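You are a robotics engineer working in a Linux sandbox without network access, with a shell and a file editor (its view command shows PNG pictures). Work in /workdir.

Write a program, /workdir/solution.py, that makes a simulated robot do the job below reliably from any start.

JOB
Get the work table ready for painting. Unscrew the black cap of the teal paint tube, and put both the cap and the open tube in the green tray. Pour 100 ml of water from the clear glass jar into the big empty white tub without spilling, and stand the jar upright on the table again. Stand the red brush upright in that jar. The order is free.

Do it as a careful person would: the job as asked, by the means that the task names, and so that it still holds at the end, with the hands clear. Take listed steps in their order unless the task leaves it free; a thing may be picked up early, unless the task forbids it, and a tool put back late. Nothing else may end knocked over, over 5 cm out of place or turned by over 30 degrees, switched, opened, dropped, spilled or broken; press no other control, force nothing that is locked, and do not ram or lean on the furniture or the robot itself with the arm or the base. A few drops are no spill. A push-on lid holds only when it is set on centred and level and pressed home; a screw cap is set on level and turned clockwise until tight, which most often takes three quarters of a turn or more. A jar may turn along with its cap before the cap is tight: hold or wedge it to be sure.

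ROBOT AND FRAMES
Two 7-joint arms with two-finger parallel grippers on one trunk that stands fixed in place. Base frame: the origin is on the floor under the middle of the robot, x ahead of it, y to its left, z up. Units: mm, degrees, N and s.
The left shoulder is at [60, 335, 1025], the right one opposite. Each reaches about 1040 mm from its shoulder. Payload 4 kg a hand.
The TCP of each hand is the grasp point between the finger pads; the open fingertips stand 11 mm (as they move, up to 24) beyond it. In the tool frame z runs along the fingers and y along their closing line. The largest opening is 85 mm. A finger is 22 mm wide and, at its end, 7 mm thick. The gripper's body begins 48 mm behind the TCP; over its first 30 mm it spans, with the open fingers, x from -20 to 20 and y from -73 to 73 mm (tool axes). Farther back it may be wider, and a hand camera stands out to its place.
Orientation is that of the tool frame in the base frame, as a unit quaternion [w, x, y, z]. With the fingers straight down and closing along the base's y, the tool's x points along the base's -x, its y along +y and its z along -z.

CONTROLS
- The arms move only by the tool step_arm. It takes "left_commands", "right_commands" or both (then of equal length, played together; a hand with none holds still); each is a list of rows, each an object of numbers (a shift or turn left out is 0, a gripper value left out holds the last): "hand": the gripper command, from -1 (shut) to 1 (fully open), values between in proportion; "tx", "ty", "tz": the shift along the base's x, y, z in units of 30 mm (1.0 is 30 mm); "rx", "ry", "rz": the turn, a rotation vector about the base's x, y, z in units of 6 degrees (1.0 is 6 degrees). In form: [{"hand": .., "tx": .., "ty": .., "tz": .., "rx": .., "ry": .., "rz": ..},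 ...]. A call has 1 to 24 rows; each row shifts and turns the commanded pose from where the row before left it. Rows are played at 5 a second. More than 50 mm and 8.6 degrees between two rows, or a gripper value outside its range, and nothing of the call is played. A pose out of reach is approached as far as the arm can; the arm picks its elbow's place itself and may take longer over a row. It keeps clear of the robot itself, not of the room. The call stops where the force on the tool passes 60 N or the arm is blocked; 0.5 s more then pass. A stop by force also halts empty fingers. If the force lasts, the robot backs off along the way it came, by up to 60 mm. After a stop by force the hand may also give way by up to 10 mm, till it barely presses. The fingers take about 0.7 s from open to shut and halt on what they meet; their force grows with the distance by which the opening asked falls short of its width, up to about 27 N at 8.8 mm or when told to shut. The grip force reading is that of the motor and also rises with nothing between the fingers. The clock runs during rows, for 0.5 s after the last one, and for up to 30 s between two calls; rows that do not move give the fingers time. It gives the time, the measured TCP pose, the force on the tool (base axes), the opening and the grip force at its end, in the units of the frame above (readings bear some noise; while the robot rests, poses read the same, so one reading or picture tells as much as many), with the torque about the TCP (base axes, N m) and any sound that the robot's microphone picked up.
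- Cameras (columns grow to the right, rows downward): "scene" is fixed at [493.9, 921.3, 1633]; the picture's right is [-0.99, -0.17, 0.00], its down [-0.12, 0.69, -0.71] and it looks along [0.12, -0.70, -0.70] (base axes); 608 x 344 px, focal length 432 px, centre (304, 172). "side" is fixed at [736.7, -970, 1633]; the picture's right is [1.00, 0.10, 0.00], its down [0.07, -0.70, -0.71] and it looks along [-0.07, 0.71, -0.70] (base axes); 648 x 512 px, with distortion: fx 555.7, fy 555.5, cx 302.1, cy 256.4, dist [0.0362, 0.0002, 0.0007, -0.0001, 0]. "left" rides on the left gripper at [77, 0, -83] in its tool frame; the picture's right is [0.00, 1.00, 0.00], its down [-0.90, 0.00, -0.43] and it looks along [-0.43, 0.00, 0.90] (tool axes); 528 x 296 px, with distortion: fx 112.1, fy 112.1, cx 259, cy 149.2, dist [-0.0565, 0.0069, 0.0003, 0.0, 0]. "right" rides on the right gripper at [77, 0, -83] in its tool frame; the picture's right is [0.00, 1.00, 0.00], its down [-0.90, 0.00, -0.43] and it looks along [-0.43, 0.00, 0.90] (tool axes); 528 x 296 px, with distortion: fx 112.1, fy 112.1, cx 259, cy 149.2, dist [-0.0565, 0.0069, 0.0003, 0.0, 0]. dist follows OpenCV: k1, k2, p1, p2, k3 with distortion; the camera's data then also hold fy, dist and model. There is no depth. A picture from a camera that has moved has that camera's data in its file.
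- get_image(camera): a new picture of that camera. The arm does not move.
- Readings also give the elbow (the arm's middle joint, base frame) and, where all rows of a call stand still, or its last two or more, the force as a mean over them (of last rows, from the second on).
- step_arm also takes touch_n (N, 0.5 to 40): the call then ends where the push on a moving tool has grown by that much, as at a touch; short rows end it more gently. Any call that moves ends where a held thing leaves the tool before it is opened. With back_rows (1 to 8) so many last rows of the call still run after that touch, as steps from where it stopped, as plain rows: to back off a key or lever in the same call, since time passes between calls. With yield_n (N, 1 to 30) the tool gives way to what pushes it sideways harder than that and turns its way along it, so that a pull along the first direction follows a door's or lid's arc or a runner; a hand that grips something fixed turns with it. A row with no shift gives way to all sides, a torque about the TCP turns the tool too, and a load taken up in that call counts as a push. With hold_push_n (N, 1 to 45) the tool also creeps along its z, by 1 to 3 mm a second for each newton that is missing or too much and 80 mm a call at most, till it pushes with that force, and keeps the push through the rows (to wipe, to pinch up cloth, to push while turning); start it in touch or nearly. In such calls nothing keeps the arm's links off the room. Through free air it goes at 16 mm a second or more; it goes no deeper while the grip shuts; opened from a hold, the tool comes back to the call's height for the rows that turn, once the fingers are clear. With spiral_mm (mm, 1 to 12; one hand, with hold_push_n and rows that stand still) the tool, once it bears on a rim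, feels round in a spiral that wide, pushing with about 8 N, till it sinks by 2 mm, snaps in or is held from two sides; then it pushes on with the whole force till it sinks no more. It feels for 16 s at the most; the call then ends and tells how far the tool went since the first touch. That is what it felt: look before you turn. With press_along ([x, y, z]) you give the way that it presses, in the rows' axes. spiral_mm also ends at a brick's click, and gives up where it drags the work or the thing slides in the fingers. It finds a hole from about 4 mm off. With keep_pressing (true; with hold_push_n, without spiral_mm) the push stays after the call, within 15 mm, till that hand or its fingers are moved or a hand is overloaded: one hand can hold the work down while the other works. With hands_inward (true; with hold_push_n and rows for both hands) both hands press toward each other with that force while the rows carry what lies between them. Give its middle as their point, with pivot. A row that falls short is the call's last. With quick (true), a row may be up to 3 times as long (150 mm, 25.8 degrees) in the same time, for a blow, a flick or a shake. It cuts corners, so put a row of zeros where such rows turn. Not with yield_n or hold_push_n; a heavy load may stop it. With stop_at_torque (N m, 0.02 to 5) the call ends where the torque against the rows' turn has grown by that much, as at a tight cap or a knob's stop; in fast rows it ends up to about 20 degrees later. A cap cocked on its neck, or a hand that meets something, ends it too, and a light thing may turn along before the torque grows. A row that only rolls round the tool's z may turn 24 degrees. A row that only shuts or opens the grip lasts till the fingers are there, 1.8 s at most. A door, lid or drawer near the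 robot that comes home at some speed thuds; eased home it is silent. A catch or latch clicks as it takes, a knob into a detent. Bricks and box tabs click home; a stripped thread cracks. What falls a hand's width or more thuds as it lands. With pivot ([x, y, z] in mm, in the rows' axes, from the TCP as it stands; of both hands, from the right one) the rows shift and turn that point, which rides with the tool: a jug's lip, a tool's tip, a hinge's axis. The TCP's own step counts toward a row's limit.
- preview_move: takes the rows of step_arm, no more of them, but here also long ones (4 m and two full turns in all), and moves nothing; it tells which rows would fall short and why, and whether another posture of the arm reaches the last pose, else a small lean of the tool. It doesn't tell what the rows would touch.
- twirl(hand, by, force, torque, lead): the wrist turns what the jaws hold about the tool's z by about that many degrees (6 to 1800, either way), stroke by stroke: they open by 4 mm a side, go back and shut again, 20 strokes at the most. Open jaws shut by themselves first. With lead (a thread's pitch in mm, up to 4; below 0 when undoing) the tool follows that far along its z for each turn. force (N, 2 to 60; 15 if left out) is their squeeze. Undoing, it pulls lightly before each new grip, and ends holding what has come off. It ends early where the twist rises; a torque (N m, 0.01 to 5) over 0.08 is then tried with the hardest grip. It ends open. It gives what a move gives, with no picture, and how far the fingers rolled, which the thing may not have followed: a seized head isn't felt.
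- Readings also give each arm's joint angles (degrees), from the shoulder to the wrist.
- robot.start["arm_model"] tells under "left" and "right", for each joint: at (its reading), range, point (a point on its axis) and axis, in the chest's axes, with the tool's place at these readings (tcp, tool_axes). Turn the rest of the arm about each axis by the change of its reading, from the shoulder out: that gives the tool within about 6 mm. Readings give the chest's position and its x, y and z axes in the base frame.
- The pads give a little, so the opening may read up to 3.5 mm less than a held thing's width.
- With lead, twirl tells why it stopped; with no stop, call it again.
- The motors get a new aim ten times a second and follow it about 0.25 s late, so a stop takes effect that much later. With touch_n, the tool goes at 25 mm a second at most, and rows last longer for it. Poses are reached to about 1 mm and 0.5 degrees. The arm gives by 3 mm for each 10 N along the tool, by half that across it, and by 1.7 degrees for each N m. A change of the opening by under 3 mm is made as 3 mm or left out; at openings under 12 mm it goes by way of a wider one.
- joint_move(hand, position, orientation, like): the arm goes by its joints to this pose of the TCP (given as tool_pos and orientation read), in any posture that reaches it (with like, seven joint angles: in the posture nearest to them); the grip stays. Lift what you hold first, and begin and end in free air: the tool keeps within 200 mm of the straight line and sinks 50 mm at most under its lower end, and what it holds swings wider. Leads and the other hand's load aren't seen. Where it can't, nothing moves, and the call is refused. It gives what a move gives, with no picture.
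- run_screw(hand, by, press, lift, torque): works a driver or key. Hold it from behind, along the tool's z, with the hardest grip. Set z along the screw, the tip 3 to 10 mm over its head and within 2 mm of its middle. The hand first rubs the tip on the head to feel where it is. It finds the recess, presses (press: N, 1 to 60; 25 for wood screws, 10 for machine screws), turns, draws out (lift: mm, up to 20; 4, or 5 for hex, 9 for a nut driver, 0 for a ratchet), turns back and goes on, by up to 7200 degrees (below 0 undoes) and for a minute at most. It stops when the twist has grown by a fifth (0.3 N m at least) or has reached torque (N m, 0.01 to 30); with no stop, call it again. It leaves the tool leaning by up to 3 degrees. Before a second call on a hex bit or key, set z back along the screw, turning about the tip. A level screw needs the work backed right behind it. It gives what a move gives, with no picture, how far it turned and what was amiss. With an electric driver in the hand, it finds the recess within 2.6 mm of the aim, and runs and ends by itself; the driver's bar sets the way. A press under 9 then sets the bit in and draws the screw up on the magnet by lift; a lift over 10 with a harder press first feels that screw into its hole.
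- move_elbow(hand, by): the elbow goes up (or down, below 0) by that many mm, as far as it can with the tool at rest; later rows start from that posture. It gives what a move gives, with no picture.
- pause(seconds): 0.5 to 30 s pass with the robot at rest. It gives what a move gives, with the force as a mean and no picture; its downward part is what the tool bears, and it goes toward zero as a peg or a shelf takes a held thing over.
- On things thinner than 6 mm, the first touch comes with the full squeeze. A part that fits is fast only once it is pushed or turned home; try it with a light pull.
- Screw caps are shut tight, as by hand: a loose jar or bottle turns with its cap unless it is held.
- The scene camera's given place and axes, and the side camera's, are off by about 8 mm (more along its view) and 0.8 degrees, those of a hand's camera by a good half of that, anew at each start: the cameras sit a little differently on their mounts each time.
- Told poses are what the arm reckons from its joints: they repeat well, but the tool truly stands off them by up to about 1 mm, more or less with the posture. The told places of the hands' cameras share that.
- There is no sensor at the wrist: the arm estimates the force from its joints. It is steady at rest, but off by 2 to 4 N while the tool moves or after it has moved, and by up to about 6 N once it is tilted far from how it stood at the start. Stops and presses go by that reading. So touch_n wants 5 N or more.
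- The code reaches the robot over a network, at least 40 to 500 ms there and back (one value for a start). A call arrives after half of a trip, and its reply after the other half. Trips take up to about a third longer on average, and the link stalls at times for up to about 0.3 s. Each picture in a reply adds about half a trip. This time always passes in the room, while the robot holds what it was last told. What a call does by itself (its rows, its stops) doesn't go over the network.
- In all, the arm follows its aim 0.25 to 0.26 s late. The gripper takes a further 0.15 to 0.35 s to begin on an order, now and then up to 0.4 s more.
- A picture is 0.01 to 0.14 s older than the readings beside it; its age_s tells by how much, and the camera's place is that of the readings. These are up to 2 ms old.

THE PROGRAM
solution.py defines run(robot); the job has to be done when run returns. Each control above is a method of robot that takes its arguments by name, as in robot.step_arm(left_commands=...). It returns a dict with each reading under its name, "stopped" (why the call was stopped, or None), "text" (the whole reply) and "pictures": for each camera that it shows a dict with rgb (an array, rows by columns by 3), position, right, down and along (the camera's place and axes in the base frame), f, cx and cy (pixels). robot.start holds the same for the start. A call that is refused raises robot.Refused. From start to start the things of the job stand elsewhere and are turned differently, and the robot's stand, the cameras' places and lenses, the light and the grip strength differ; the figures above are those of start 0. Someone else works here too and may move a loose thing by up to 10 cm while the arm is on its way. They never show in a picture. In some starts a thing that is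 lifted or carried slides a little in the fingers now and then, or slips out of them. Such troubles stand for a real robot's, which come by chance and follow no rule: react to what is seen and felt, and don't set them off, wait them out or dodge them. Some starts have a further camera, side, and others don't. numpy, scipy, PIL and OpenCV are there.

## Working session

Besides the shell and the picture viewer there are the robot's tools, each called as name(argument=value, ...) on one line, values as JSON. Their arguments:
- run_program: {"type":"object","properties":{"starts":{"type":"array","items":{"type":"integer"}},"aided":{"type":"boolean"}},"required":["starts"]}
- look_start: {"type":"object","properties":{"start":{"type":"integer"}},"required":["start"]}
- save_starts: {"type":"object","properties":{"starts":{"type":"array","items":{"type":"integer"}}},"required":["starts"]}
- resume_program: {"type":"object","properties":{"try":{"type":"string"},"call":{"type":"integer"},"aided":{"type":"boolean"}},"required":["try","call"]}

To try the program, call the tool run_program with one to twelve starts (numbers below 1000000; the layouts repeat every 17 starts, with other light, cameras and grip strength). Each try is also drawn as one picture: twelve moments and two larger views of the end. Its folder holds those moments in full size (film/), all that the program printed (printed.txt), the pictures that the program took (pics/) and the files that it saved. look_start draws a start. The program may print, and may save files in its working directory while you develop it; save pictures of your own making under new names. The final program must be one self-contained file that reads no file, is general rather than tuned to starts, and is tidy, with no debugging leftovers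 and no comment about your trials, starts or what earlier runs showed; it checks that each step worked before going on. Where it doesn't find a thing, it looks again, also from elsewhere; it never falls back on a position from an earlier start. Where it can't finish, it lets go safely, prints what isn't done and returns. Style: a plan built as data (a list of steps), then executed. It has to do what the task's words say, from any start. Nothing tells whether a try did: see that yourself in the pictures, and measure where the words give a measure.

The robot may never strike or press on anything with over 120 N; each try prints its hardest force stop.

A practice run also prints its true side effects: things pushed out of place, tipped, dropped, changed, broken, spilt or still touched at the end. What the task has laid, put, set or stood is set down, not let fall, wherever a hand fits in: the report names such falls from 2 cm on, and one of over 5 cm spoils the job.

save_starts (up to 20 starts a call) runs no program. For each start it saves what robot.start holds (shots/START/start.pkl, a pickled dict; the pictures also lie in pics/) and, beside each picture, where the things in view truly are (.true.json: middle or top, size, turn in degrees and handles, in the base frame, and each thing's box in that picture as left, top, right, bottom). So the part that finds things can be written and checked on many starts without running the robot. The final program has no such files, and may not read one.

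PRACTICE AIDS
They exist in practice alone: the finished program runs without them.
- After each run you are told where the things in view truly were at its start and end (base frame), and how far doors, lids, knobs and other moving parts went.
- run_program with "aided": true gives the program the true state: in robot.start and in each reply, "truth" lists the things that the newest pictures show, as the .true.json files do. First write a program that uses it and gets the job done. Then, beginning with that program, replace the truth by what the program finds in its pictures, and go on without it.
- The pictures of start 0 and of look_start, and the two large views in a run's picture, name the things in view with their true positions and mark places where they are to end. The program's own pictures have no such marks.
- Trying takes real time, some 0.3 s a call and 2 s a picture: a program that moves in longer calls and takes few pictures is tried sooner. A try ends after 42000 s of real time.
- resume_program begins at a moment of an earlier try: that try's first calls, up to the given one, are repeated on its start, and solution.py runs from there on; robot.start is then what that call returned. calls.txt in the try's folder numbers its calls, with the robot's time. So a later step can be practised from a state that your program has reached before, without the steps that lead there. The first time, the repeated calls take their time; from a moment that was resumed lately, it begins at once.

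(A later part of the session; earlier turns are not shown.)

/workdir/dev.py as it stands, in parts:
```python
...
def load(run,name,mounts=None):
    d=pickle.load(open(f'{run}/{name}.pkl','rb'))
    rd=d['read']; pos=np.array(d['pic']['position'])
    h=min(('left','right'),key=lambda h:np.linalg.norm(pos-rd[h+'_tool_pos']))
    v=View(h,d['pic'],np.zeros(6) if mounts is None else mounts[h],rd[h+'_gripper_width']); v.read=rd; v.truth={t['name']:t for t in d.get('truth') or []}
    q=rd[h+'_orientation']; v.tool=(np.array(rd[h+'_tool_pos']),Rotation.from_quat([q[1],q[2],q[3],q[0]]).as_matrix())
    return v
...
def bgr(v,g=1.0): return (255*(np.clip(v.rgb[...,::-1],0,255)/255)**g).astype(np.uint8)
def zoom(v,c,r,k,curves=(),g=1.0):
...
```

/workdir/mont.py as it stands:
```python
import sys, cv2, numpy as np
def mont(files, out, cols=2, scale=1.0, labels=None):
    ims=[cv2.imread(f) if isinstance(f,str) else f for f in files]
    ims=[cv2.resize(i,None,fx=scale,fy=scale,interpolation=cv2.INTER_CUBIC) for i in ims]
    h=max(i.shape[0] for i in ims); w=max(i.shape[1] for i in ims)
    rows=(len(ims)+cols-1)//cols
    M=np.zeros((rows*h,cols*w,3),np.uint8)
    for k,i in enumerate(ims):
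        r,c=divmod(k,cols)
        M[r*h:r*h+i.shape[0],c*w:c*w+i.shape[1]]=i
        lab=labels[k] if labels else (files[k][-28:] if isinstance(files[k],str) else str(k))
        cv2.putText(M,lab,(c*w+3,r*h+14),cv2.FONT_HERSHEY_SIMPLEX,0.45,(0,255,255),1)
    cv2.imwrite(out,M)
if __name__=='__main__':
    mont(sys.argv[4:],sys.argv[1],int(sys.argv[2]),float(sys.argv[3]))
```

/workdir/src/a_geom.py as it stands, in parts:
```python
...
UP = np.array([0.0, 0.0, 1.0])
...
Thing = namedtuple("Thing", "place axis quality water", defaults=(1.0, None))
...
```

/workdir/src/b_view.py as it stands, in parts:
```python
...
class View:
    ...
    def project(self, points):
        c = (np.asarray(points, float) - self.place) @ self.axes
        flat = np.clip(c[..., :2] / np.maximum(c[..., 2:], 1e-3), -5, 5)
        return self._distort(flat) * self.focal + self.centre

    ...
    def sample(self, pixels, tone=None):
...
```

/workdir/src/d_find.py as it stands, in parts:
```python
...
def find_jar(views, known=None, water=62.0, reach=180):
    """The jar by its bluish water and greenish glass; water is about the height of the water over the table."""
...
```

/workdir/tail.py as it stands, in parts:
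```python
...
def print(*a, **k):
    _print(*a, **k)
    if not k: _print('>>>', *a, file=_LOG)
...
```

```bash
cd /workdir && for s in 40 41 42 43 44 45 46 47; do echo == $s; grep -E '^(1|4|7|10) t' runs/009_start$s/log.txt | grep -o 'q\[[^]]*\]' | tr -s ' ' | tr '\n' ' '; echo; grep -E 'find_' runs/009_start$s/log.txt | head -5 | cut -c5-80 | tr -s ' '| tr '\n' '|'; echo; done; python3 -c "
import pickle,glob,numpy as np
for f in sorted(glob.glob('shots/*/start.pkl'))[:17]:
    d=pickle.load(open(f,'rb')); print(f[6:9],np.round(d['left_joint angles']),np.round(d['right_joint angles']),np.round(d['left_tool_pos']),np.round(d['right_tool_pos']),d['chest position'])
"
```

```text
== 40
q[ 18 33 6 68 -4 79 128] q[ 9 34 -12 67 7 80 120] q[-14 30 4 97 -52 77 128] q[-28 31 -15 97 -45 69 122] q[ 38 13 30 106 -23 47 44] q[ 22 12 11 106 -17 46 38] q[ 70 23 58 102 -10 43 -28] q[ 64 21 47 102 -1 43 -35] 
 find_tray [ 777.8 -258.6 740. ] h90.6 r0.0 q1.12 0.50s| find_tub [544.6 355.1 740. ] h0.0 r90.0 q0.70 0.24s| find_tube [587.5 -76.7 754. ] h45.7 r5.0 q0.71 0.30s| find_jar [569.1 166.7 740. ] h0.0 r90.0 q0.48 w61.3 0.79s| find_brush [886.8 127.1 961.2] h19.5 r81.0 q0.67 0.55s|
== 41
q[ 14 33 -2 68 1 79 124] q[ 18 33 5 68 -3 79 127] q[-20 30 -5 97 -49 73 125] q[-16 30 1 97 -51 75 126] q[ 30 12 22 106 -20 46 42] q[ 36 13 28 106 -22 47 44] q[ 68 23 55 101 -7 44 -29] q[ 69 23 56 102 -8 43 -30] 
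 find_tray [ 730.1 -358.6 740. ] h89.7 r0.0 q1.24 0.54s| find_tub [457.6 376.9 740. ] h0.0 r90.0 q0.61 0.26s| find_tube [ 536.6 -177.9 754. ] h45.6 r5.0 q0.74 0.33s| find_jar [404.8 54.6 740. ] h0.0 r90.0 q0.55 w62.7 0.86s| find_brush [835.2 25.6 964.4] h22.0 r82.0 q0.63 0.59s|
== 42
q[ 2 36 -25 66 14 81 115] q[ 4 35 -21 67 12 80 117] q[-39 34 -34 97 -36 64 114] q[-36 33 -28 97 -39 65 116] q[ 10 12 -3 105 -12 45 34] q[ 14 12 2 105 -14 46 36] q[ 55 19 35 101 6 43 -42] q[ 58 20 40 101 4 44 -40] 
 find_tray [ 774.9 -308.4 740. ] h90.1 r0.0 q1.18 0.55s| find_tub [493.9 411.2 740. ] h0.0 r90.0 q0.70 0.27s| find_tube [ 587.4 -126.1 754. ] h45.1 r5.0 q0.72 0.35s| find_jar [450.1 68. 740. ] h0.0 r90.0 q0.55 w63.0 0.93s| find_brush [887.4 74.5 960.1] h19.1 r79.9 q0.65 0.62s|
== 43
q[ 6 34 -18 67 10 80 118] q[166 -42 123 69 34 85 103] q[-33 32 -24 97 -40 67 118] q[121 -48 111 99 -7 55 90] q[ 17 12 5 106 -15 45 37] q[156 -15 139 107 1 44 25] q[ 60 20 43 102 2 43 -38] q[176 -20 141 102 41 52 -70] 
 find_tray [ 777.5 -356.7 740. ] h90.3 r0.0 q1.32 0.50s| find_tub [539.8 247.7 740. ] h0.0 r90.0 q0.65 0.25s| find_tube [ 587.1 -175.8 754. ] h44.8 r5.0 q0.66 0.32s| find_jar [460.7 20.2 740. ] h0.0 r90.0 q0.52 w66.2 0.84s| find_brush [883.1 27. 964.1] h18.9 r80.5 q0.55 0.59s|
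== 44
q[ 18 33 5 68 -2 79 127] q[ -5 39 -40 66 24 83 108] q[-17 30 0 97 -51 75 126] q[-49 40 -51 96 -23 58 103] q[ 35 13 27 106 -21 47 43] q[ -3 13 -20 105 -6 44 28] q[ 69 23 56 102 -8 44 -29] q[ 44 18 21 101 14 44 -49] 
 find_tray [ 691.7 -427.7 740. ] h17.3 r0.0 q1.17 0.54s| find_tub [488.8 224.2 740. ] h0.0 r90.0 q0.65 0.27s| find_tube [ 587.8 -126.7 754. ] h45.3 r5.0 q0.70 0.32s| find_jar [992. 523.7 740. ] h0.0 r90.0 q0.30 w68.1 0.86s| find_brush [887.1 76.1 960.3] h16.9 r81.5 q0.57 0.62s|
== 45
q[ 15 33 1 68 0 79 125] q[166 -42 124 69 34 85 103] q[-18 30 -2 97 -50 75 126] q[121 -48 112 99 -8 55 90] q[ 33 13 24 106 -20 47 42] q[156 -14 139 106 1 44 25] q[ 69 23 56 102 -8 43 -29] q[176 -20 141 102 41 52 -70] 
 find_tray [ 665.7 -404.5 740. ] h2.7 r0.0 q1.29 0.54s| find_tub [490.6 377.1 740. ] h0.0 r90.0 q0.71 0.27s| find_tube [ 537.2 -176.8 754. ] h45.7 r5.0 q0.78 0.33s| find_jar [820.4 601.9 740. ] h0.0 r90.0 q0.30 w65.3 0.86s| find_brush [834.1 24.7 962.4] h18.9 r81.9 q0.69 0.64s|
== 46
q[ 25 33 20 68 -11 80 133] q[ 20 33 9 68 -5 80 129] q[ -6 30 17 98 -56 82 131] q[-13 30 7 97 -53 78 128] q[ 49 14 45 107 -28 49 50] q[ 41 13 34 106 -24 48 45] q[ 75 28 68 102 -20 46 -19] q[ 70 24 58 102 -10 44 -27] 
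 find_tray [ 650.5 -386.9 740. ] h18.5 r0.0 q1.30 0.49s| find_tub [481.4 302.6 740. ] h0.0 r90.0 q0.71 0.25s| find_tube [ 537.8 -126.8 754. ] h45.1 r5.0 q0.75 0.30s| find_jar [1044.2 -291.5 740. ] h0.0 r90.0 q0.24 w54.0 0.80s| find_brush [835.3 75.1 962.3] h20.5 r81.2 q0.66 0.55s|
== 47
q[ 2 36 -25 67 14 81 115] q[ 20 33 9 67 -5 80 129] q[-39 34 -33 96 -36 64 114] q[-13 30 7 98 -53 77 129] q[ 11 12 -2 105 -12 45 34] q[ 39 13 33 106 -24 48 45] q[ 55 19 35 102 7 43 -42] q[ 72 25 62 102 -12 44 -25] 
 find_tray [ 564.5 -387.9 740. ] h13.4 r0.0 q1.07 0.52s| find_tub [504.7 251.9 740. ] h0.0 r90.0 q0.71 0.25s| find_tube None 0.58s| find_jar [442.4 -92.7 740. ] h0.0 r90.0 q0.57 w67.9 0.81s| find_brush [887.3 76.1 959.2] h20.0 r80.9 q0.66 0.56s|
0/s [  3.  18. -34.  76.  10.  88. 144.] [  1.  15. -33.  73.   8.  94. 148.] [ 438.  139. 1108.] [ 429. -164. 1146.] [0.0, -0.0, 1024.8]
1/s [ 27.   4.  -6.  79.   0.  97. 147.] [ 32.   4.  -0.  78.   0.  98. 148.] [ 347.  146. 1175.] [ 346. -148. 1182.] [0.0, -0.1, 1024.8]
10/ [ 12.   7. -26.  80.   3.  93. 142.] [ 32.   2.   1.  76.   0. 102. 149.] [ 354.  128. 1151.] [ 340. -162. 1201.] [0.1, 0.1, 1024.7]
11/ [  8.  16. -25.  78.   7.  88. 148.] [ 31.   3.  -1.  73.   0. 104. 149.] [ 436.  147. 1107.] [ 342. -158. 1210.] [0.0, -0.1, 1024.6]
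12/ [  4.  12. -24.  76.   5.  93. 153.] [-19.  14. -52.  78.  11.  93. 149.] [ 422.  183. 1147.] [ 414. -200. 1142.] [-0.1, 0.2, 1024.9]
13/ [ 35.   8.  -2.  74.   0.  98. 144.] [125. -17.  88.  78.  17. 102. 147.] [ 359.  110. 1173.] [ 390. -244. 1188.] [0.0, -0.0, 1024.7]
14/ [  0.  13. -29.  73.   6.  96. 152.] [-17.  17. -53.  82.  14.  88. 144.] [ 423.  181. 1159.] [ 422. -183. 1107.] [0.1, 0.3, 1025.1]
15/ [ 14.   5. -21.  81.   2.  94. 145.] [-40.  21. -82.  82.  21.  95. 140.] [ 347.  144. 1157.] [ 400. -226. 1140.] [-0.0, -0.0, 1024.8]
16/ [119. -16.  86.  84.  16.  97. 148.] [  5.  18. -32.  71.  10.  94. 144.] [ 385.  250. 1164.] [ 439. -138. 1138.] [0.1, 0.1, 1024.9]
2/s [ 40.   8.   4.  80.  -1.  92. 144.] [ -3.  14. -35.  73.   8.  95. 149.] [ 360.  109. 1143.] [ 425. -176. 1154.] [0.2, -0.1, 1024.8]
3/s [ 33.  12.  -8.  72.   2.  95. 139.] [-41.  10. -66.  74.   9. 102. 157.] [ 369.   74. 1156.] [ 383. -254. 1197.] [0.1, -0.0, 1024.8]
4/s [ 30.   4.  -2.  75.   0. 101. 148.] [  2.  16. -32.  72.   8.  94. 148.] [ 344.  152. 1195.] [ 431. -160. 1146.] [-0.0, 0.2, 1024.8]
5/s [ 24.   7. -13.  74.   2.  99. 143.] [-14.  17. -51.  81.  13.  88. 144.] [ 356.  123. 1183.] [ 425. -175. 1108.] [0.1, 0.1, 1024.8]
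6/s [  9.  11. -15.  75.   3.  95. 156.] [ 32.   6.  -3.  77.   0.  97. 145.] [ 419.  189. 1158.] [ 355. -126. 1170.] [-0.0, -0.1, 1024.7]
7/s [ 30.   4.  -2.  72.   0. 104. 148.] [-31.  19. -70.  85.  18.  88. 141.] [ 342.  157. 1214.] [ 412. -205. 1108.] [0.0, 0.0, 1024.7]
8/s [ 34.   4.   2.  76.  -0. 100. 148.] [ 33.   8.  -3.  68.   0. 103. 144.] [ 346.  148. 1190.] [ 358. -118. 1205.] [0.1, -0.1, 1024.9]
9/s [-12.  17. -48.  81.  13.  88. 144.] [ 32.   4.  -0.  78.   0.  98. 148.] [ 425.  173. 1107.] [ 345. -147. 1181.] [-0.0, -0.0, 1024.8]
```

```bash
cd /workdir && sed -n '26,48p' runs/009_start40/log.txt | cut -c1-220; grep -n -e 'out of reach' -e STOP runs/009_start40/log.txt | cut -c1-330 | head -14; echo; for s in 41 42 44 45 46; do echo == $s; awk '/see_held_tube|find_held_tube|twirl/' runs/009_start$s/log.txt | cut -c1-150 | sed 's/look<look<see_held_tube//' | grep -v 'img [a-z]*  *$' | head -12; done
```

```text
19 t33.6 rows5 move<take_tube<unscrew_cap r[608 -55 904] w36.3 g22 F[ 1  0 -3] q[ 21  35  -1  92 -18  32  38]  
20 t38.2 rows15 move<unscrew_cap l[ 560   68 1024] w56.5 g0 F[-2  2 -1] q[-19  41 -28  91 -55  62 120] r[561 -77 936] w36.3 g22 F[ 1  0 -1] q[-19  44 -38  91 -27  46  99]  
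21 img left look<look<see_held_tube tube[ 561 -109  910]/65 cap[562 -41 942]/65
22 img right look<look<see_held_tube cap[562 -41 943]/65
     find_held_tube [ 561.2 -109.4  908.7] h88.9 r24.6 q0.48  0.32s
23 t41.0 rows3 move<unscrew_cap l[563   6 962] w56.5 g0 F[-1  1  0] q[-13  49 -30  92 -59  53 127]  
24 img left look<look<see_held_tube 
25 img right look<look<see_held_tube 
     find_held_tube [ 558.8 -106.2  905.6] h87.5 r29.7 q0.49  0.27s
26 t44.7 rows8 feel<unscrew_cap l[562 -29 949] w56.5 g0 F[-1  2  1] q[ -6  49 -27  89 -55  50 120]  
27 t73.9 twirl unscrew_cap l[564 -22 957] w36.3 g22 F[-1  2  1] q[  11   44    3   89  -73   67 -152] STOP it has come off its thread and is still held ['fingers rolled: -460.0', 'strokes: 3']
28 t75.7 rows4 move<unscrew_cap l[567  38 992] w36.3 g22 F[0 2 1] q[   6   41    5   88  -68   74 -154]  
29 t78.1 rows16 roll<unscrew_cap l[567  38 992] w0.0 g18 F[-2  2  1] q[-25  52 -51  87 -30  49 -78] STOP stopped in row 6 (left hand): the held thing left the tool; the commanded pose is now the measured one ['heard: thu
>>> Setback in 'unscrew the cap': the cap is not in the left hand.
30 t80.0 pause take_note_of_losses<regroup   
>>> The cap is out of the left hand.
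31 t81.4 rows1 grip<open_fingers<lift_clear l[567  38 992] w22.1 g0 F[-2  2  1] q[-25  52 -51  87 -30  49 -78]  
32 t83.3 rows5 lift_clear<regroup l[ 569   90 1022] w22.1 g0 F[0 3 1] q[-30  49 -50  85 -30  57 -78]  
33 t84.7 rows3 lift_clear<regroup r[561 -77 940] w36.3 g21 F[1 0 1] q[-19  44 -38  91 -27  47  99]  
34 t89.6 joint_move swing<regroup l[ 560  340 1060] w22.1 g0 F[0 0 1] q[ 6 16  9 88 -2 62 -2]  
35 t90.7 rows1 roll<regroup r[561 -77 940] w36.3 g22 F[2 0 1] q[-19  44 -38  91 -27  47  99]  
36 t95.4 rows19 move<regroup r[ 560 -340 1061] w36.3 g22 F[ 2  0 -2] q[ 7 16 10 88 -2 62 -2]  
37 t96.7 rows2 move<look_round<regroup l[ 560  340 1060] w22.1 g0 F[0 0 1] q[ 6 16  9 88 -2 62 -2] r[ 560 -340 1060] w36.3 g22 F[ 1 -1 -2] q[ 7 16 10 88 -2 62 -2]  
36:27 t73.9 twirl unscrew_cap l[564 -22 957] w36.3 g22 F[-1  2  1] q[  11   44    3   89  -73   67 -152] STOP it has come off its thread and is still held ['fingers rolled: -460.0', 'strokes: 3']
38:29 t78.1 rows16 roll<unscrew_cap l[567  38 992] w0.0 g18 F[-2  2  1] q[-25  52 -51  87 -30  49 -78] STOP stopped in row 6 (left hand): the held thing left the tool; the commanded pose is now the measured one ['heard: thud', 'stopped in row 6 (left hand): the held thing left the tool; the commanded pose is now the measured one
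66:49 t114.9 rows10 feel<set_down<put_in_tray r[ 809 -261  771] w35.9 g22 F[2 0 0] q[ -3  68  -6  46 -12  53  55] STOP stopped in row 10 (right hand): the force on the tool changed by as much as was asked; the commanded pose now lies on the row's line, as far along as the tool got ["stopped in row 10 (right hand): the force on t
81:58 t132.6 rows11 move<close_in<stow_cap r[ 192 -322  916] w61.9 g0 F[ 1  0 -1] q[-13 -14 -12 145  -4  49  54]  ['right hand out of reach, approached as far as the arm can: row 7 (row 7: joint 4 at its end (1 is at the shoulder); short by 16.0 mm and 7.0 degrees)']
111:78 t172.0 rows6 move<close_in<stow_cap r[ 172 -258  916] w61.9 g0 F[1 0 0] q[ 15 -14 -13 145  -4  49  54]  ['right hand out of reach, approached as far as the arm can: row 4 (row 4: joint 4 at its end (1 is at the shoulder); short by 9.0 mm and 1.0 degrees)']
141:98 t211.9 rows12 move<close_in<stow_cap r[ 182 -279  915] w61.9 g0 F[ 1  1 -1] q[ -6 -14 -20 145  -7  50  39]  ['right hand out of reach, approached as far as the arm can: row 8 (row 8: joint 4 at its end (1 is at the shoulder); short by 14.0 mm and 7.0 degrees)']
171:118 t250.5 rows5 move<close_in<stow_cap r[ 182 -276  914] w61.9 g0 F[2 1 0] q[-12 -16 -26 145  -9  49  76]  ['right hand out of reach, approached as far as the arm can: row 4 (row 4: joint 4 at its end (1 is at the shoulder); short by 34.0 mm and 0.0 degrees)']
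205:143 t301.8 pause take_note_of_losses<regroup  STOP stopped (right hand): the arm was blocked; the commanded pose is now the measured one ['stops so far: 1', 'stopped (right hand): the arm was blocked; the commanded pose is now the measured one']
208:146 t307.2 rows9 lift_clear<regroup r[500 509 852] w79.6 g22 F[ 0  1 -3] q[60 73 -6 45 10  2 -4] STOP stopped in row 9 (right hand): the arm was blocked; the commanded pose is now the measured one ['stops so far: 2', 'stopped in row 9 (right hand): the arm was blocked; the commanded pose is now the measured one']
225:157 t340.5 rows24 move<pour r[521 236 977] w78.3 g20 F[  5 -44  -7] q[ 27  43 -18 101  44 -31 -19]  ['right hand out of reach, approached as far as the arm can: row 9 (row 9: the arm would meet the other arm; short by 24.0 mm and 0.0 degrees)', 'stops so far: 2']
228:159 t343.9 rows1 grip<open_fingers<lift_clear l[ 477  237 1016] w84.4 g0 F[-1  2  7] q[ 28   8  14 106   3  51  -3] STOP stopped in row 1 (left hand): the arm was blocked (hand on the other arm); the commanded pose is now the measured one ['stops so far: 3', 'stopped in row 1 (left hand): the arm was blocked (hand on the oth
247:172 t372.6 rows18 move<pour r[521 243 976] w77.9 g19 F[ 0 -4 -9] q[ 25  46 -21 100  44 -34 -15] STOP stopped in row 4 (left hand): the arm was blocked (hand on the other arm); the commanded pose is now the measured one ['right hand out of reach, approached as far as the arm can: row 3 (row 3: the arm would meet the other arm
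254:178 t384.6 rows24 move<regroup r[ 541  -67 1020] w52.1 g2 F[1 1 1] q[-17  32 -21 116  90 -53 -35] STOP stopped in row 14 (right hand): the held thing left the tool; the commanded pose is now the measured one ['heard: thud', 'stops so far: 4', 'stopped in row 14 (right hand): the held thing left the tool; the commanded pose i
283:200 t430.9 rows14 move<stand_brush l[ 894  129 1215] w8.0 g22 F[-1  1  0] q[  9  57   8   2 -21  72   9]  ['left hand out of reach, approached as far as the arm can: row 4 (row 4: joint 4 at its end (1 is at the shoulder); short by 13.0 mm and 0.0 degrees)', 'stops so far: 4']

== 41
21 img left  tube[ 561 -108  909]/64 cap[561 -40 942]/64
     find_held_tube [ 559.5 -108.9  906.9] h89.8 r25.9 q0.63  0.28s
     find_held_tube [ 560.8 -109.3  907.8] h91.3 r25.1 q0.61  0.27s
27 t72.8 twirl unscrew_cap l[557 -22 950] w36.7 g24 F[-1  0 -1] q[   4   45   -6   95  -76   62 -155] STOP it has come off its thread and is still hel
30 img left  tube[ 561 -107  910]/64 cap[557  33 974]/64
31 img right  cap[558  33 974]/64
     find_held_tube [ 558.8 -131.9  895.5] h90.0 r40.3 q0.72  0.15s
== 42
21 img left  tube[ 561 -109  909]/65 cap[561 -41 942]/65
     find_held_tube [ 560.7 -107.7  908.9] h89.7 r24.6 q0.49  0.26s
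24 img left  tube[ 561 -109  910]/65
25 img right  tube[ 561 -109  909]/65
     find_held_tube [ 562.2 -104.4  905. ] h90.8 r30.1 q0.48  0.27s
27 t65.2 twirl unscrew_cap l[559 -21 957] w36.4 g30 F[ 1 -2  4] q[   4   43   -8   94  -72   58 -151] STOP it has come off its thread and is still hel
30 img left  tube[ 561 -107  908]/60 cap[557  29 984]/61
31 img right  cap[557  29 983]/61
     find_held_tube None 0.14s
== 44
21 img left  tube[ 560 -107  909]/65 cap[561 -39 942]/65
     find_held_tube [ 561.1 -107.7  909. ] h89.5 r24.1 q0.55  0.26s
     find_held_tube [ 561.1 -109.6  911.7] h89.9 r21.5 q0.56  0.27s
27 t66.5 twirl unscrew_cap l[559 -19 948] w36.3 g43 F[-4 -2  0] q[   2   48   -8   95  -78   64 -151] STOP it has come off its thread and is still hel
30 img left  tube[ 559 -107  911]/67 cap[559  37 970]/68
     find_held_tube [ 558.5 -130.8  899.2] h90.8 r19.4 q0.47  0.14s
== 45
21 img left  tube[ 560 -110  909]/65 cap[562 -42 940]/65
     find_held_tube [ 560.7 -111.1  912.6] h89.5 r22.0 q0.66  0.28s
     find_held_tube [ 558.5 -110.6  911.1] h87.4 r22.9 q0.63  0.28s
27 t76.8 twirl unscrew_cap l[563 -21 950] w36.9 g32 F[1 1 1] q[   5   48   -4   91  -76   68 -155] STOP it has come off its thread and is still held [
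30 img left  tube[ 560 -109  909]/65 cap[565  32 971]/68
31 img right  cap[565  32 972]/68
     find_held_tube [ 557.7 -126.6  900.3] h86.6 r39.7 q0.61  0.14s
== 46
21 img left  tube[ 560 -109  910]/65 cap[560 -41 942]/65
     find_held_tube [ 561.1 -110.7  914.1] h90.7 r21.6 q0.67  0.30s
24 img left  cap[559 -41 942]/65
     find_held_tube [ 563.  -109.9  913.8] h92.7 r22.3 q0.61  0.31s
27 t73.8 twirl unscrew_cap l[557 -19 951] w36.7 g24 F[ 1  1 -1] q[   4   46   -4   97  -82   64 -151] STOP it has come off its thread and is still hel
30 img left  tube[ 560 -109  911]/65 cap[555  35 972]/67
31 img right  tube[ 560 -109  910]/65
     find_held_tube [ 561.9 -108.7  916.7] h93.2 r22.2 q0.68  0.14s
```

```bash
cd /workdir && grep -n -o -e 'cap\[[^]]*\]/[0-9]*' -e 'find_cap.*' runs/009_start40/log.txt | head -30 | tr '\n' ';'; cat > t8.py <<'E'
from dev import *
run=sys.argv[1]; ims=[bgr(load(run,'p%03d'%int(n)),0.8) for n in sys.argv[4:]]
mont(ims,'v/a.png',int(sys.argv[2]),float(sys.argv[3]),labels=sys.argv[4:])
E
ls runs/009_start40/*.pkl | head -30 | xargs -n1 basename | tr '\n' ' '; python3 t8.py runs/009_start40 2 1.4 38 39 41 42 44 45
```

```text
2:cap[640 -23 760]/85;28:cap[562 -41 942]/65;29:cap[562 -41 943]/65;49:cap[ 425 -143  752]/0;59:find_cap [ 425.7 -146.4  752.2] h0.0 r90.0 q0.57  0.34s;75:find_cap [ 223.  -259.4  758.5] h84.1 r0.0 q0.70  0.09s;79:find_cap [ 161.6 -386.4  752.2] h0.0 r90.0 q0.52  0.08s;103:find_cap [ 208.6 -199.7  758.5] h65.9 r0.0 q0.51  0.41s;109:find_cap [ 137.1 -314.1  758.5] h89.0 r0.0 q0.44  0.07s;133:find_cap [ 210.4 -215.7  758.5] h86.3 r0.0 q0.52  0.39s;139:find_cap [ 156.6 -334.9  752.2] h0.0 r90.0 q0.46  0.07s;163:find_cap [ 209.7 -223.8  758.5] h83.1 r0.0 q0.52  0.36s;169:find_cap [ 158.  -321.2  758.5] h82.9 r0.0 q0.45  0.07s;222:find_cap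 [ 215.2 -167.9  758.5] h83.2 r0.0 q0.51  0.21s;244:find_cap [ 216.2 -157.2  758.5] h82.0 r0.0 q0.58  0.15s;302:find_cap [ 205.3 -185.7  758.5] h114.5 r0.0 q0.72  0.19s;322:find_cap [ 205.6 -146.2  758.5] h110.4 r0.0 q0.73  0.17s;p002.pkl p003.pkl p005.pkl p006.pkl p008.pkl p009.pkl p011.pkl p012.pkl p014.pkl p016.pkl p021.pkl p022.pkl p024.pkl p025.pkl p038.pkl p039.pkl p041.pkl p042.pkl p044.pkl p045.pkl p047.pkl p052.pkl p055.pkl p057.pkl p067.pkl p068.pkl p070.pkl p071.pkl p073.pkl p074.pkl 
```

View /workdir/v/a.png

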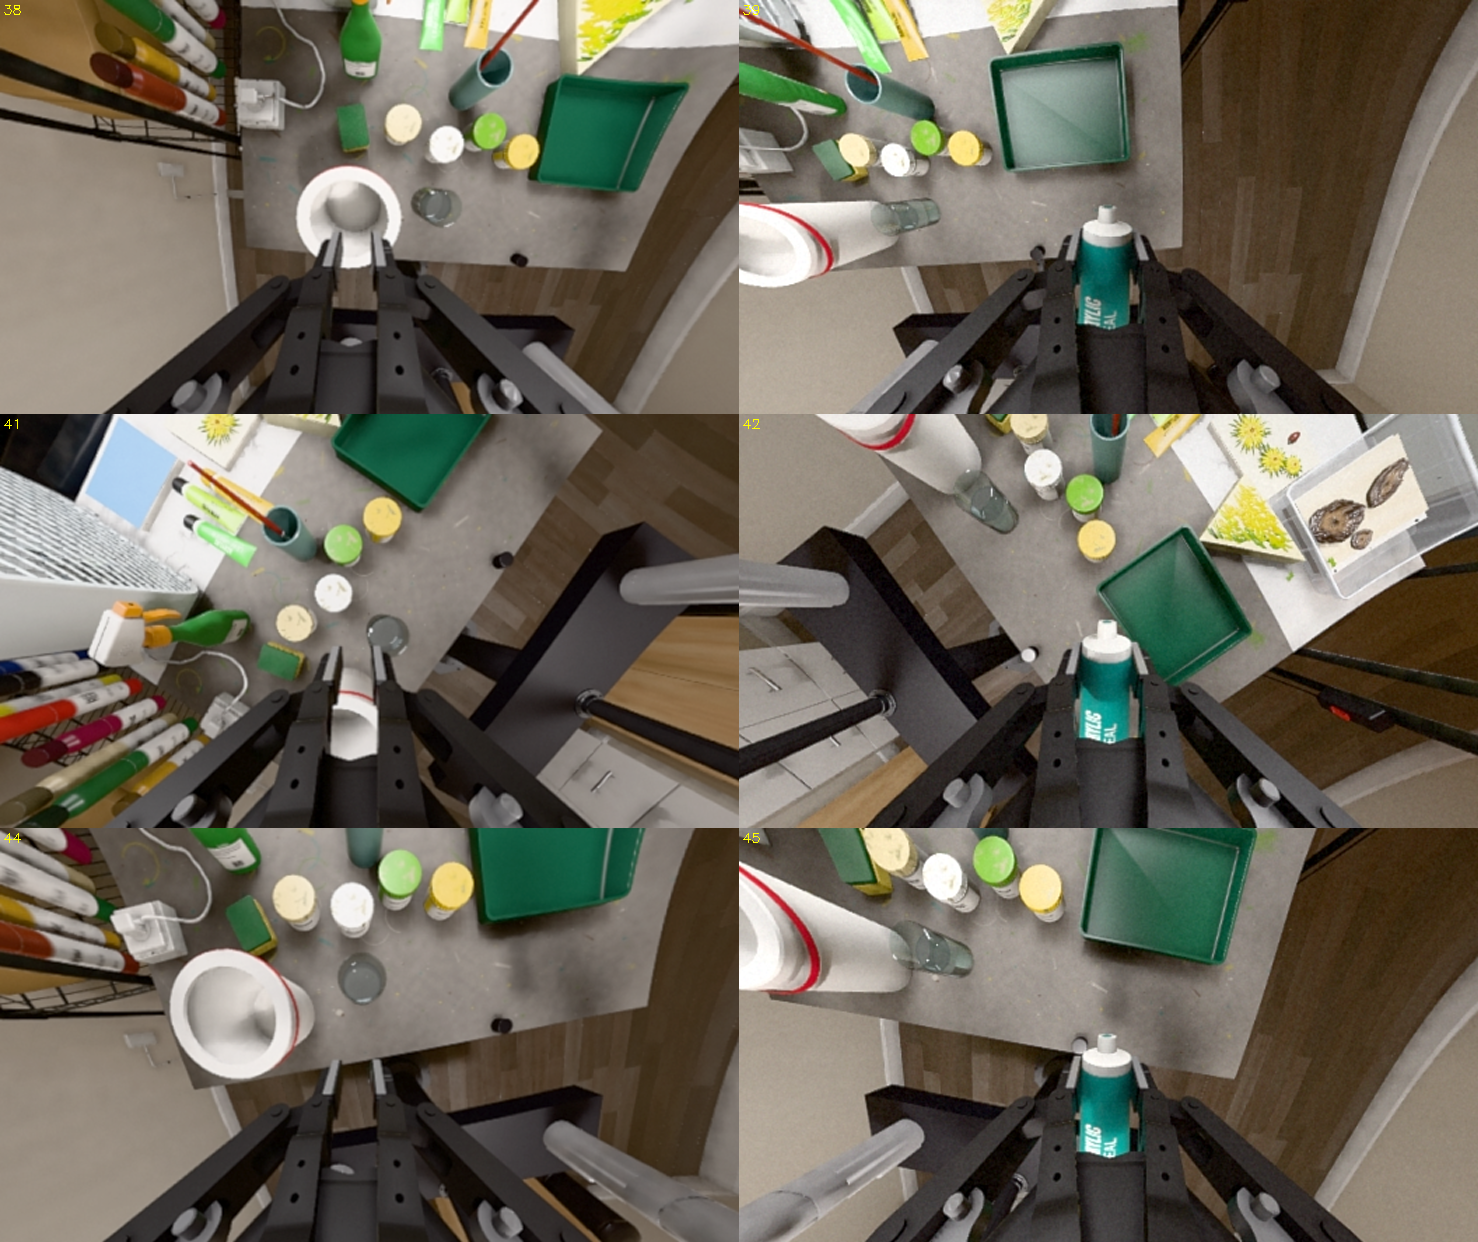

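```bash
cd /workdir && for s in 41 44 45 46; do echo == $s; grep -n -B1 -e 'REFUSED' runs/009_start$s/log.txt | cut -c1-170 | head -6;  grep -n -o -e 'tub\[[^]]*\]/[0-9]*' runs/009_start$s/log.txt | tr '\n' ' '; echo; done; grep -n -A32 -m1 'take_brush' runs/009_start41/log.txt | cut -c1-190
```

```text
== 41
2:tub[459 375 819]/0 
== 44
69-53 t105.5 rows5 lift_clear<regroup r[ 456 -529 1104] w80.1 g0 F[-1 -2  1] q[-68  10 -31  92 -17  67  63]  
70:54 REFUSED joint_move joint_move was refused: it found no way there; nothing moved
--
76-59 t112.6 rows5 lift_clear<regroup r[ 433 -538 1159] w85.1 g0 F[-1  1  2] q[-70   7 -29  85 -19  78  64]  
77:60 REFUSED joint_move joint_move was refused: it found no way there; nothing moved
2:tub[489 226 819]/0 
== 45
70-54 t125.0 rows5 lift_clear<regroup r[ 456 -529 1105] w79.3 g0 F[ 0 -1 -1] q[ 80 -42  75  94  33  73  16]  
71:55 REFUSED joint_move joint_move was refused: it found no way there; nothing moved
--
77-60 t133.5 rows5 lift_clear<regroup r[ 433 -538 1159] w85.3 g0 F[-1 -1  0] q[ 76 -40  70  87  30  82  20]  
78:61 REFUSED joint_move joint_move was refused: it found no way there; nothing moved
--
2:tub[491 379 819]/0 310:tub[472 382 819]/0 
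== 46
69-53 t120.0 rows5 lift_clear<regroup r[ 456 -529 1104] w80.7 g0 F[0 2 1] q[-42   8   0  93 -24  69  69]  
70:54 REFUSED joint_move joint_move was refused: it found no way there; nothing moved
--
76-59 t128.6 rows5 lift_clear<regroup r[ 432 -538 1159] w84.6 g0 F[1 1 1] q[-44   6   2  85 -23  79  69]  
77:60 REFUSED joint_move joint_move was refused: it found no way there; nothing moved
2:tub[481 307 819]/0 309:tub[462 311 819]/0 
115:83 t176.7 rows15 move<take_brush<stand_brush l[ 735   91 1060] w80.4 g0 F[ 1  1 -1] q[ 16  29   6  86 -53  26  56] r[ 600 -190  975] w85.2 g0 F[-2  2 -2] q[ -3  45  22  99  96 -88 -38]  
116-84 t178.4 rows4 move<close_in<take_brush l[805  40 952] w45.2 g0 F[1 1 1] q[ 16  46   1  76 -57  17  60]  
117-85 img left look<look<close_in jar[444  61 790]/0
118-86 img right look<look<close_in 
119-     find_brush [744.2 -64.6 935.8] h-131.1 r52.8 q0.81  0.06s
120->>> The brush has moved.
121-87 t182.0 rows8 move<close_in<take_brush l[724 -43 928] w45.2 g0 F[1 2 1] q[ 56  48  28  92 -50 -13  62]  
122-88 img left look<look<close_in 
123-89 img right look<look<close_in 
124-     find_brush [829.8  20.1 964.4] h-126.7 r68.9 q0.61  0.07s
125->>> The brush has moved.
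126-90 t184.3 rows5 move<close_in<take_brush l[806  36 956] w45.2 g0 F[ 0  0 -1] q[ 39  47  24  80 -53   5  60]  
127-91 img left look<look<close_in 
128-92 img right look<look<close_in 
129-     find_brush [828.4  23.9 968.9] h-151.8 r87.2 q0.54  0.07s
130-93 t187.5 rows10 feel<grasp<take_brush l[830  25 933] w45.2 g0 F[ 0  0 -1] q[ 26  50  13  71 -61  16  62]  
131-94 t189.1 rows1 grip<grasp<take_brush l[830  25 935] w7.7 g25 F[-2 -2  1] q[ 25  50  13  71 -61  17  62]  
132-95 t190.8 rows5 move<take_brush<stand_brush l[ 825   22 1067] w7.7 g25 F[ 1  0 -3] q[ 32  44  28  62 -48  34  41]  
133-96 t193.2 rows9 move<stand_brush l[ 442   55 1054] w7.7 g25 F[0 2 0] q[ 13   7   3 119 -65  46 104]  
134-97 img left look<look<stand_brush brush[440  64 974]/7
135-98 img right look<look<stand_brush 
136-     find_held_brush [ 439.4   60.3 1108.7] h113.3 r82.8 q0.81  0.06s
137-     find_jar [323.2 187.8 740. ] h0.0 r90.0 q0.33 w45.5 0.12s
138->>> The jar has moved.
139-99 t195.5 rows5 move<stand_brush l[ 324  190 1033] w7.7 g26 F[ 2 -1  0] q[  1  -8  14 132 -47  60 109]  
140-100 img left look<look<stand_brush brush[317 207 954]/14
141-101 img right look<look<stand_brush 
142-     find_held_brush [ 325.1  181.8 1064.7] h-72.9 r85.1 q0.73  0.06s
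143-     find_jar [441.6  59.7 740. ] h0.0 r90.0 q0.54 w63.1 0.11s
144->>> The jar has moved.
145-102 t198.2 rows6 move<stand_brush l[ 441   64 1056] w7.7 g25 F[2 2 1] q[ 12   7   2 116 -59  48  98]  
146-103 img left look<look<stand_brush brush[437  75 976]/10
147-104 img right look<look<stand_brush 
```

```bash
cd /workdir && python3 - <<'E'
from dev import *
ims=[];lab=[]
for s in (1,3,5,8,10,13):
    d=pickle.load(open(f'shots/{s}/start.pkl','rb')); p=d['pictures']['scene']; ims.append(p['rgb'][...,::-1].copy()); lab.append(f"{s} {np.round(p['position'])} f{p['f']:.0f} {list(d['pictures'])}")
mont(ims,'v/a.png',2,1.0,lab)
for s in range(17):
    d=pickle.load(open(f'shots/{s}/start.pkl','rb')); p=d['pictures']['scene']; print(s,np.round(p['position']),p['rgb'].shape,round(p['f']),'side' in d['pictures'], d['pictures']['left']['rgb'].shape, round(d['pictures']['left']['f']), round(d['pictures']['right']['f']))
E
```

```text
0 [ 494.  921. 1633.] (344, 608, 3) 432 True (296, 528, 3) 112 112
1 [1164. -790. 1746.] (344, 608, 3) 470 True (296, 528, 3) 112 112
2 [ 906. -931. 1672.] (344, 608, 3) 409 True (296, 528, 3) 112 112
3 [ 623. -881. 1876.] (344, 608, 3) 372 True (296, 528, 3) 112 112
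4 [ 199.  993. 1631.] (344, 608, 3) 473 True (296, 528, 3) 112 112
5 [ 786. -987. 1662.] (344, 608, 3) 361 True (296, 528, 3) 112 112
6 [ 815. -756. 1828.] (344, 608, 3) 381 True (296, 528, 3) 112 112
7 [  750. -1028.  1714.] (344, 608, 3) 358 True (296, 528, 3) 112 112
8 [1098. -741. 1864.] (344, 608, 3) 438 True (296, 528, 3) 112 112
9 [ 541.  991. 1585.] (344, 608, 3) 473 True (296, 528, 3) 112 112
10 [  990. -1027.  1581.] (344, 608, 3) 430 True (296, 528, 3) 112 112
11 [ 981. -759. 1891.] (344, 608, 3) 473 True (296, 528, 3) 112 112
12 [1446. -728. 1521.] (344, 608, 3) 473 True (296, 528, 3) 112 112
13 [ 330. 1012. 1569.] (344, 608, 3) 473 True (296, 528, 3) 112 112
14 [1162. -730. 1772.] (344, 608, 3) 459 True (296, 528, 3) 112 112
15 [1599. -536. 1578.] (344, 608, 3) 473 True (296, 528, 3) 112 112
16 [ 864. -933. 1629.] (344, 608, 3) 372 True (296, 528, 3) 112 112
```

View /workdir/v/a.png

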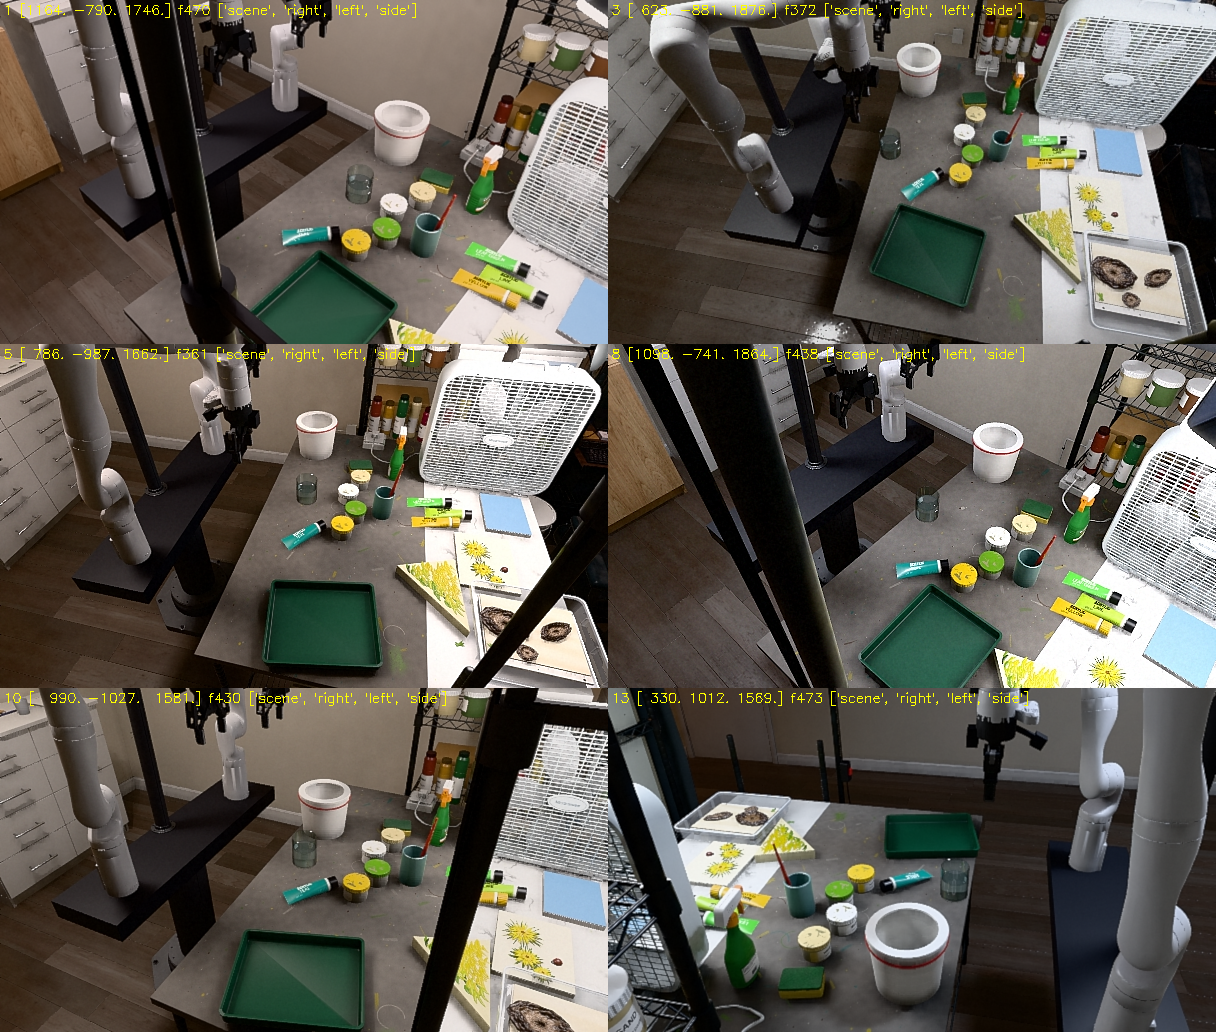

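```bash
cd /workdir && cat >> dev.py <<'E'
def survey_views(run):
    m=pickle.load(open(run+'/mounts.pk','rb'))
    return [load(run,'p%03d'%n,m) for n in (2,3,5,6,8,9,11,12)]
def truths(views):
    T={}
    for v in views: T.update(v.truth)
    return T
E
python3 - <<'E'
from dev import *
ims=[]
for s,name in ((44,'rinsing jar'),(45,'rinsing jar'),(46,'rinsing jar'),(43,'rinsing jar'),(47,'paint tube')):
    vs=survey_views(f'runs/009_start{s}'); c=np.array(truths(vs)[name]['centre'])
    for v in vs: ims.append(zoom(v,np.clip(v.project(c),0,[527,295]),30,3,[]))
    if 'jar' in name:
        r=find_jar(vs,Thing(c,UP),62,20); print(s,c,r)
    else:
        for v in vs: 
            p=v.sample(v.project(c+[[0,0,14],[-10,-10,12],[10,10,16]])); print(v.hand,p.round(0).tolist(), v.sample(v.project(np.array([[600,-20,740.]]))).round(0))
mont(ims,'v/a.png',8,1,labels=['']*99)
E
```

```text
44 [510.  12. 790.] Thing(place=array([510.02,  10.63, 740.  ]), axis=array([0., 0., 1.]), quality=0.5190145321993749, water=np.float64(63.47248750000001))
45 [534.  36. 790.] Thing(place=array([533.7 ,  34.14, 740.  ]), axis=array([0., 0., 1.]), quality=0.5643989644890609, water=np.float64(64.3497375))
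46 [482.  45. 790.] Thing(place=array([482.61,  43.19, 740.  ]), axis=array([0., 0., 1.]), quality=0.5555091947992843, water=np.float64(64.88748749999998))
43 [461.  20. 790.] Thing(place=array([460.68,  20.32, 740.  ]), axis=array([0., 0., 1.]), quality=0.5204847226210247, water=np.float64(66.09499999999998))
left [[58.0, 170.0, 175.0], [47.0, 153.0, 160.0], [5.0, 166.0, 169.0]] [[126. 125. 128.]]
right [[49.0, 186.0, 198.0], [58.0, 170.0, 186.0], [12.0, 181.0, 192.0]] [[127. 132. 141.]]
left [[82.0, 176.0, 182.0], [100.0, 193.0, 200.0], [26.0, 151.0, 154.0]] [[125. 122. 126.]]
right [[37.0, 174.0, 188.0], [67.0, 180.0, 198.0], [18.0, 177.0, 189.0]] [[128. 133. 144.]]
left [[35.0, 138.0, 144.0], [53.0, 145.0, 152.0], [4.0, 141.0, 143.0]] [[121. 117. 121.]]
right [[26.0, 152.0, 165.0], [55.0, 166.0, 182.0], [20.0, 169.0, 181.0]] [[127. 132. 143.]]
left [[47.0, 136.0, 141.0], [71.0, 151.0, 154.0], [6.0, 133.0, 134.0]] [[108. 102. 105.]]
right [[32.0, 142.0, 156.0], [76.0, 165.0, 180.0], [17.0, 152.0, 160.0]] [[105. 110. 117.]]
```

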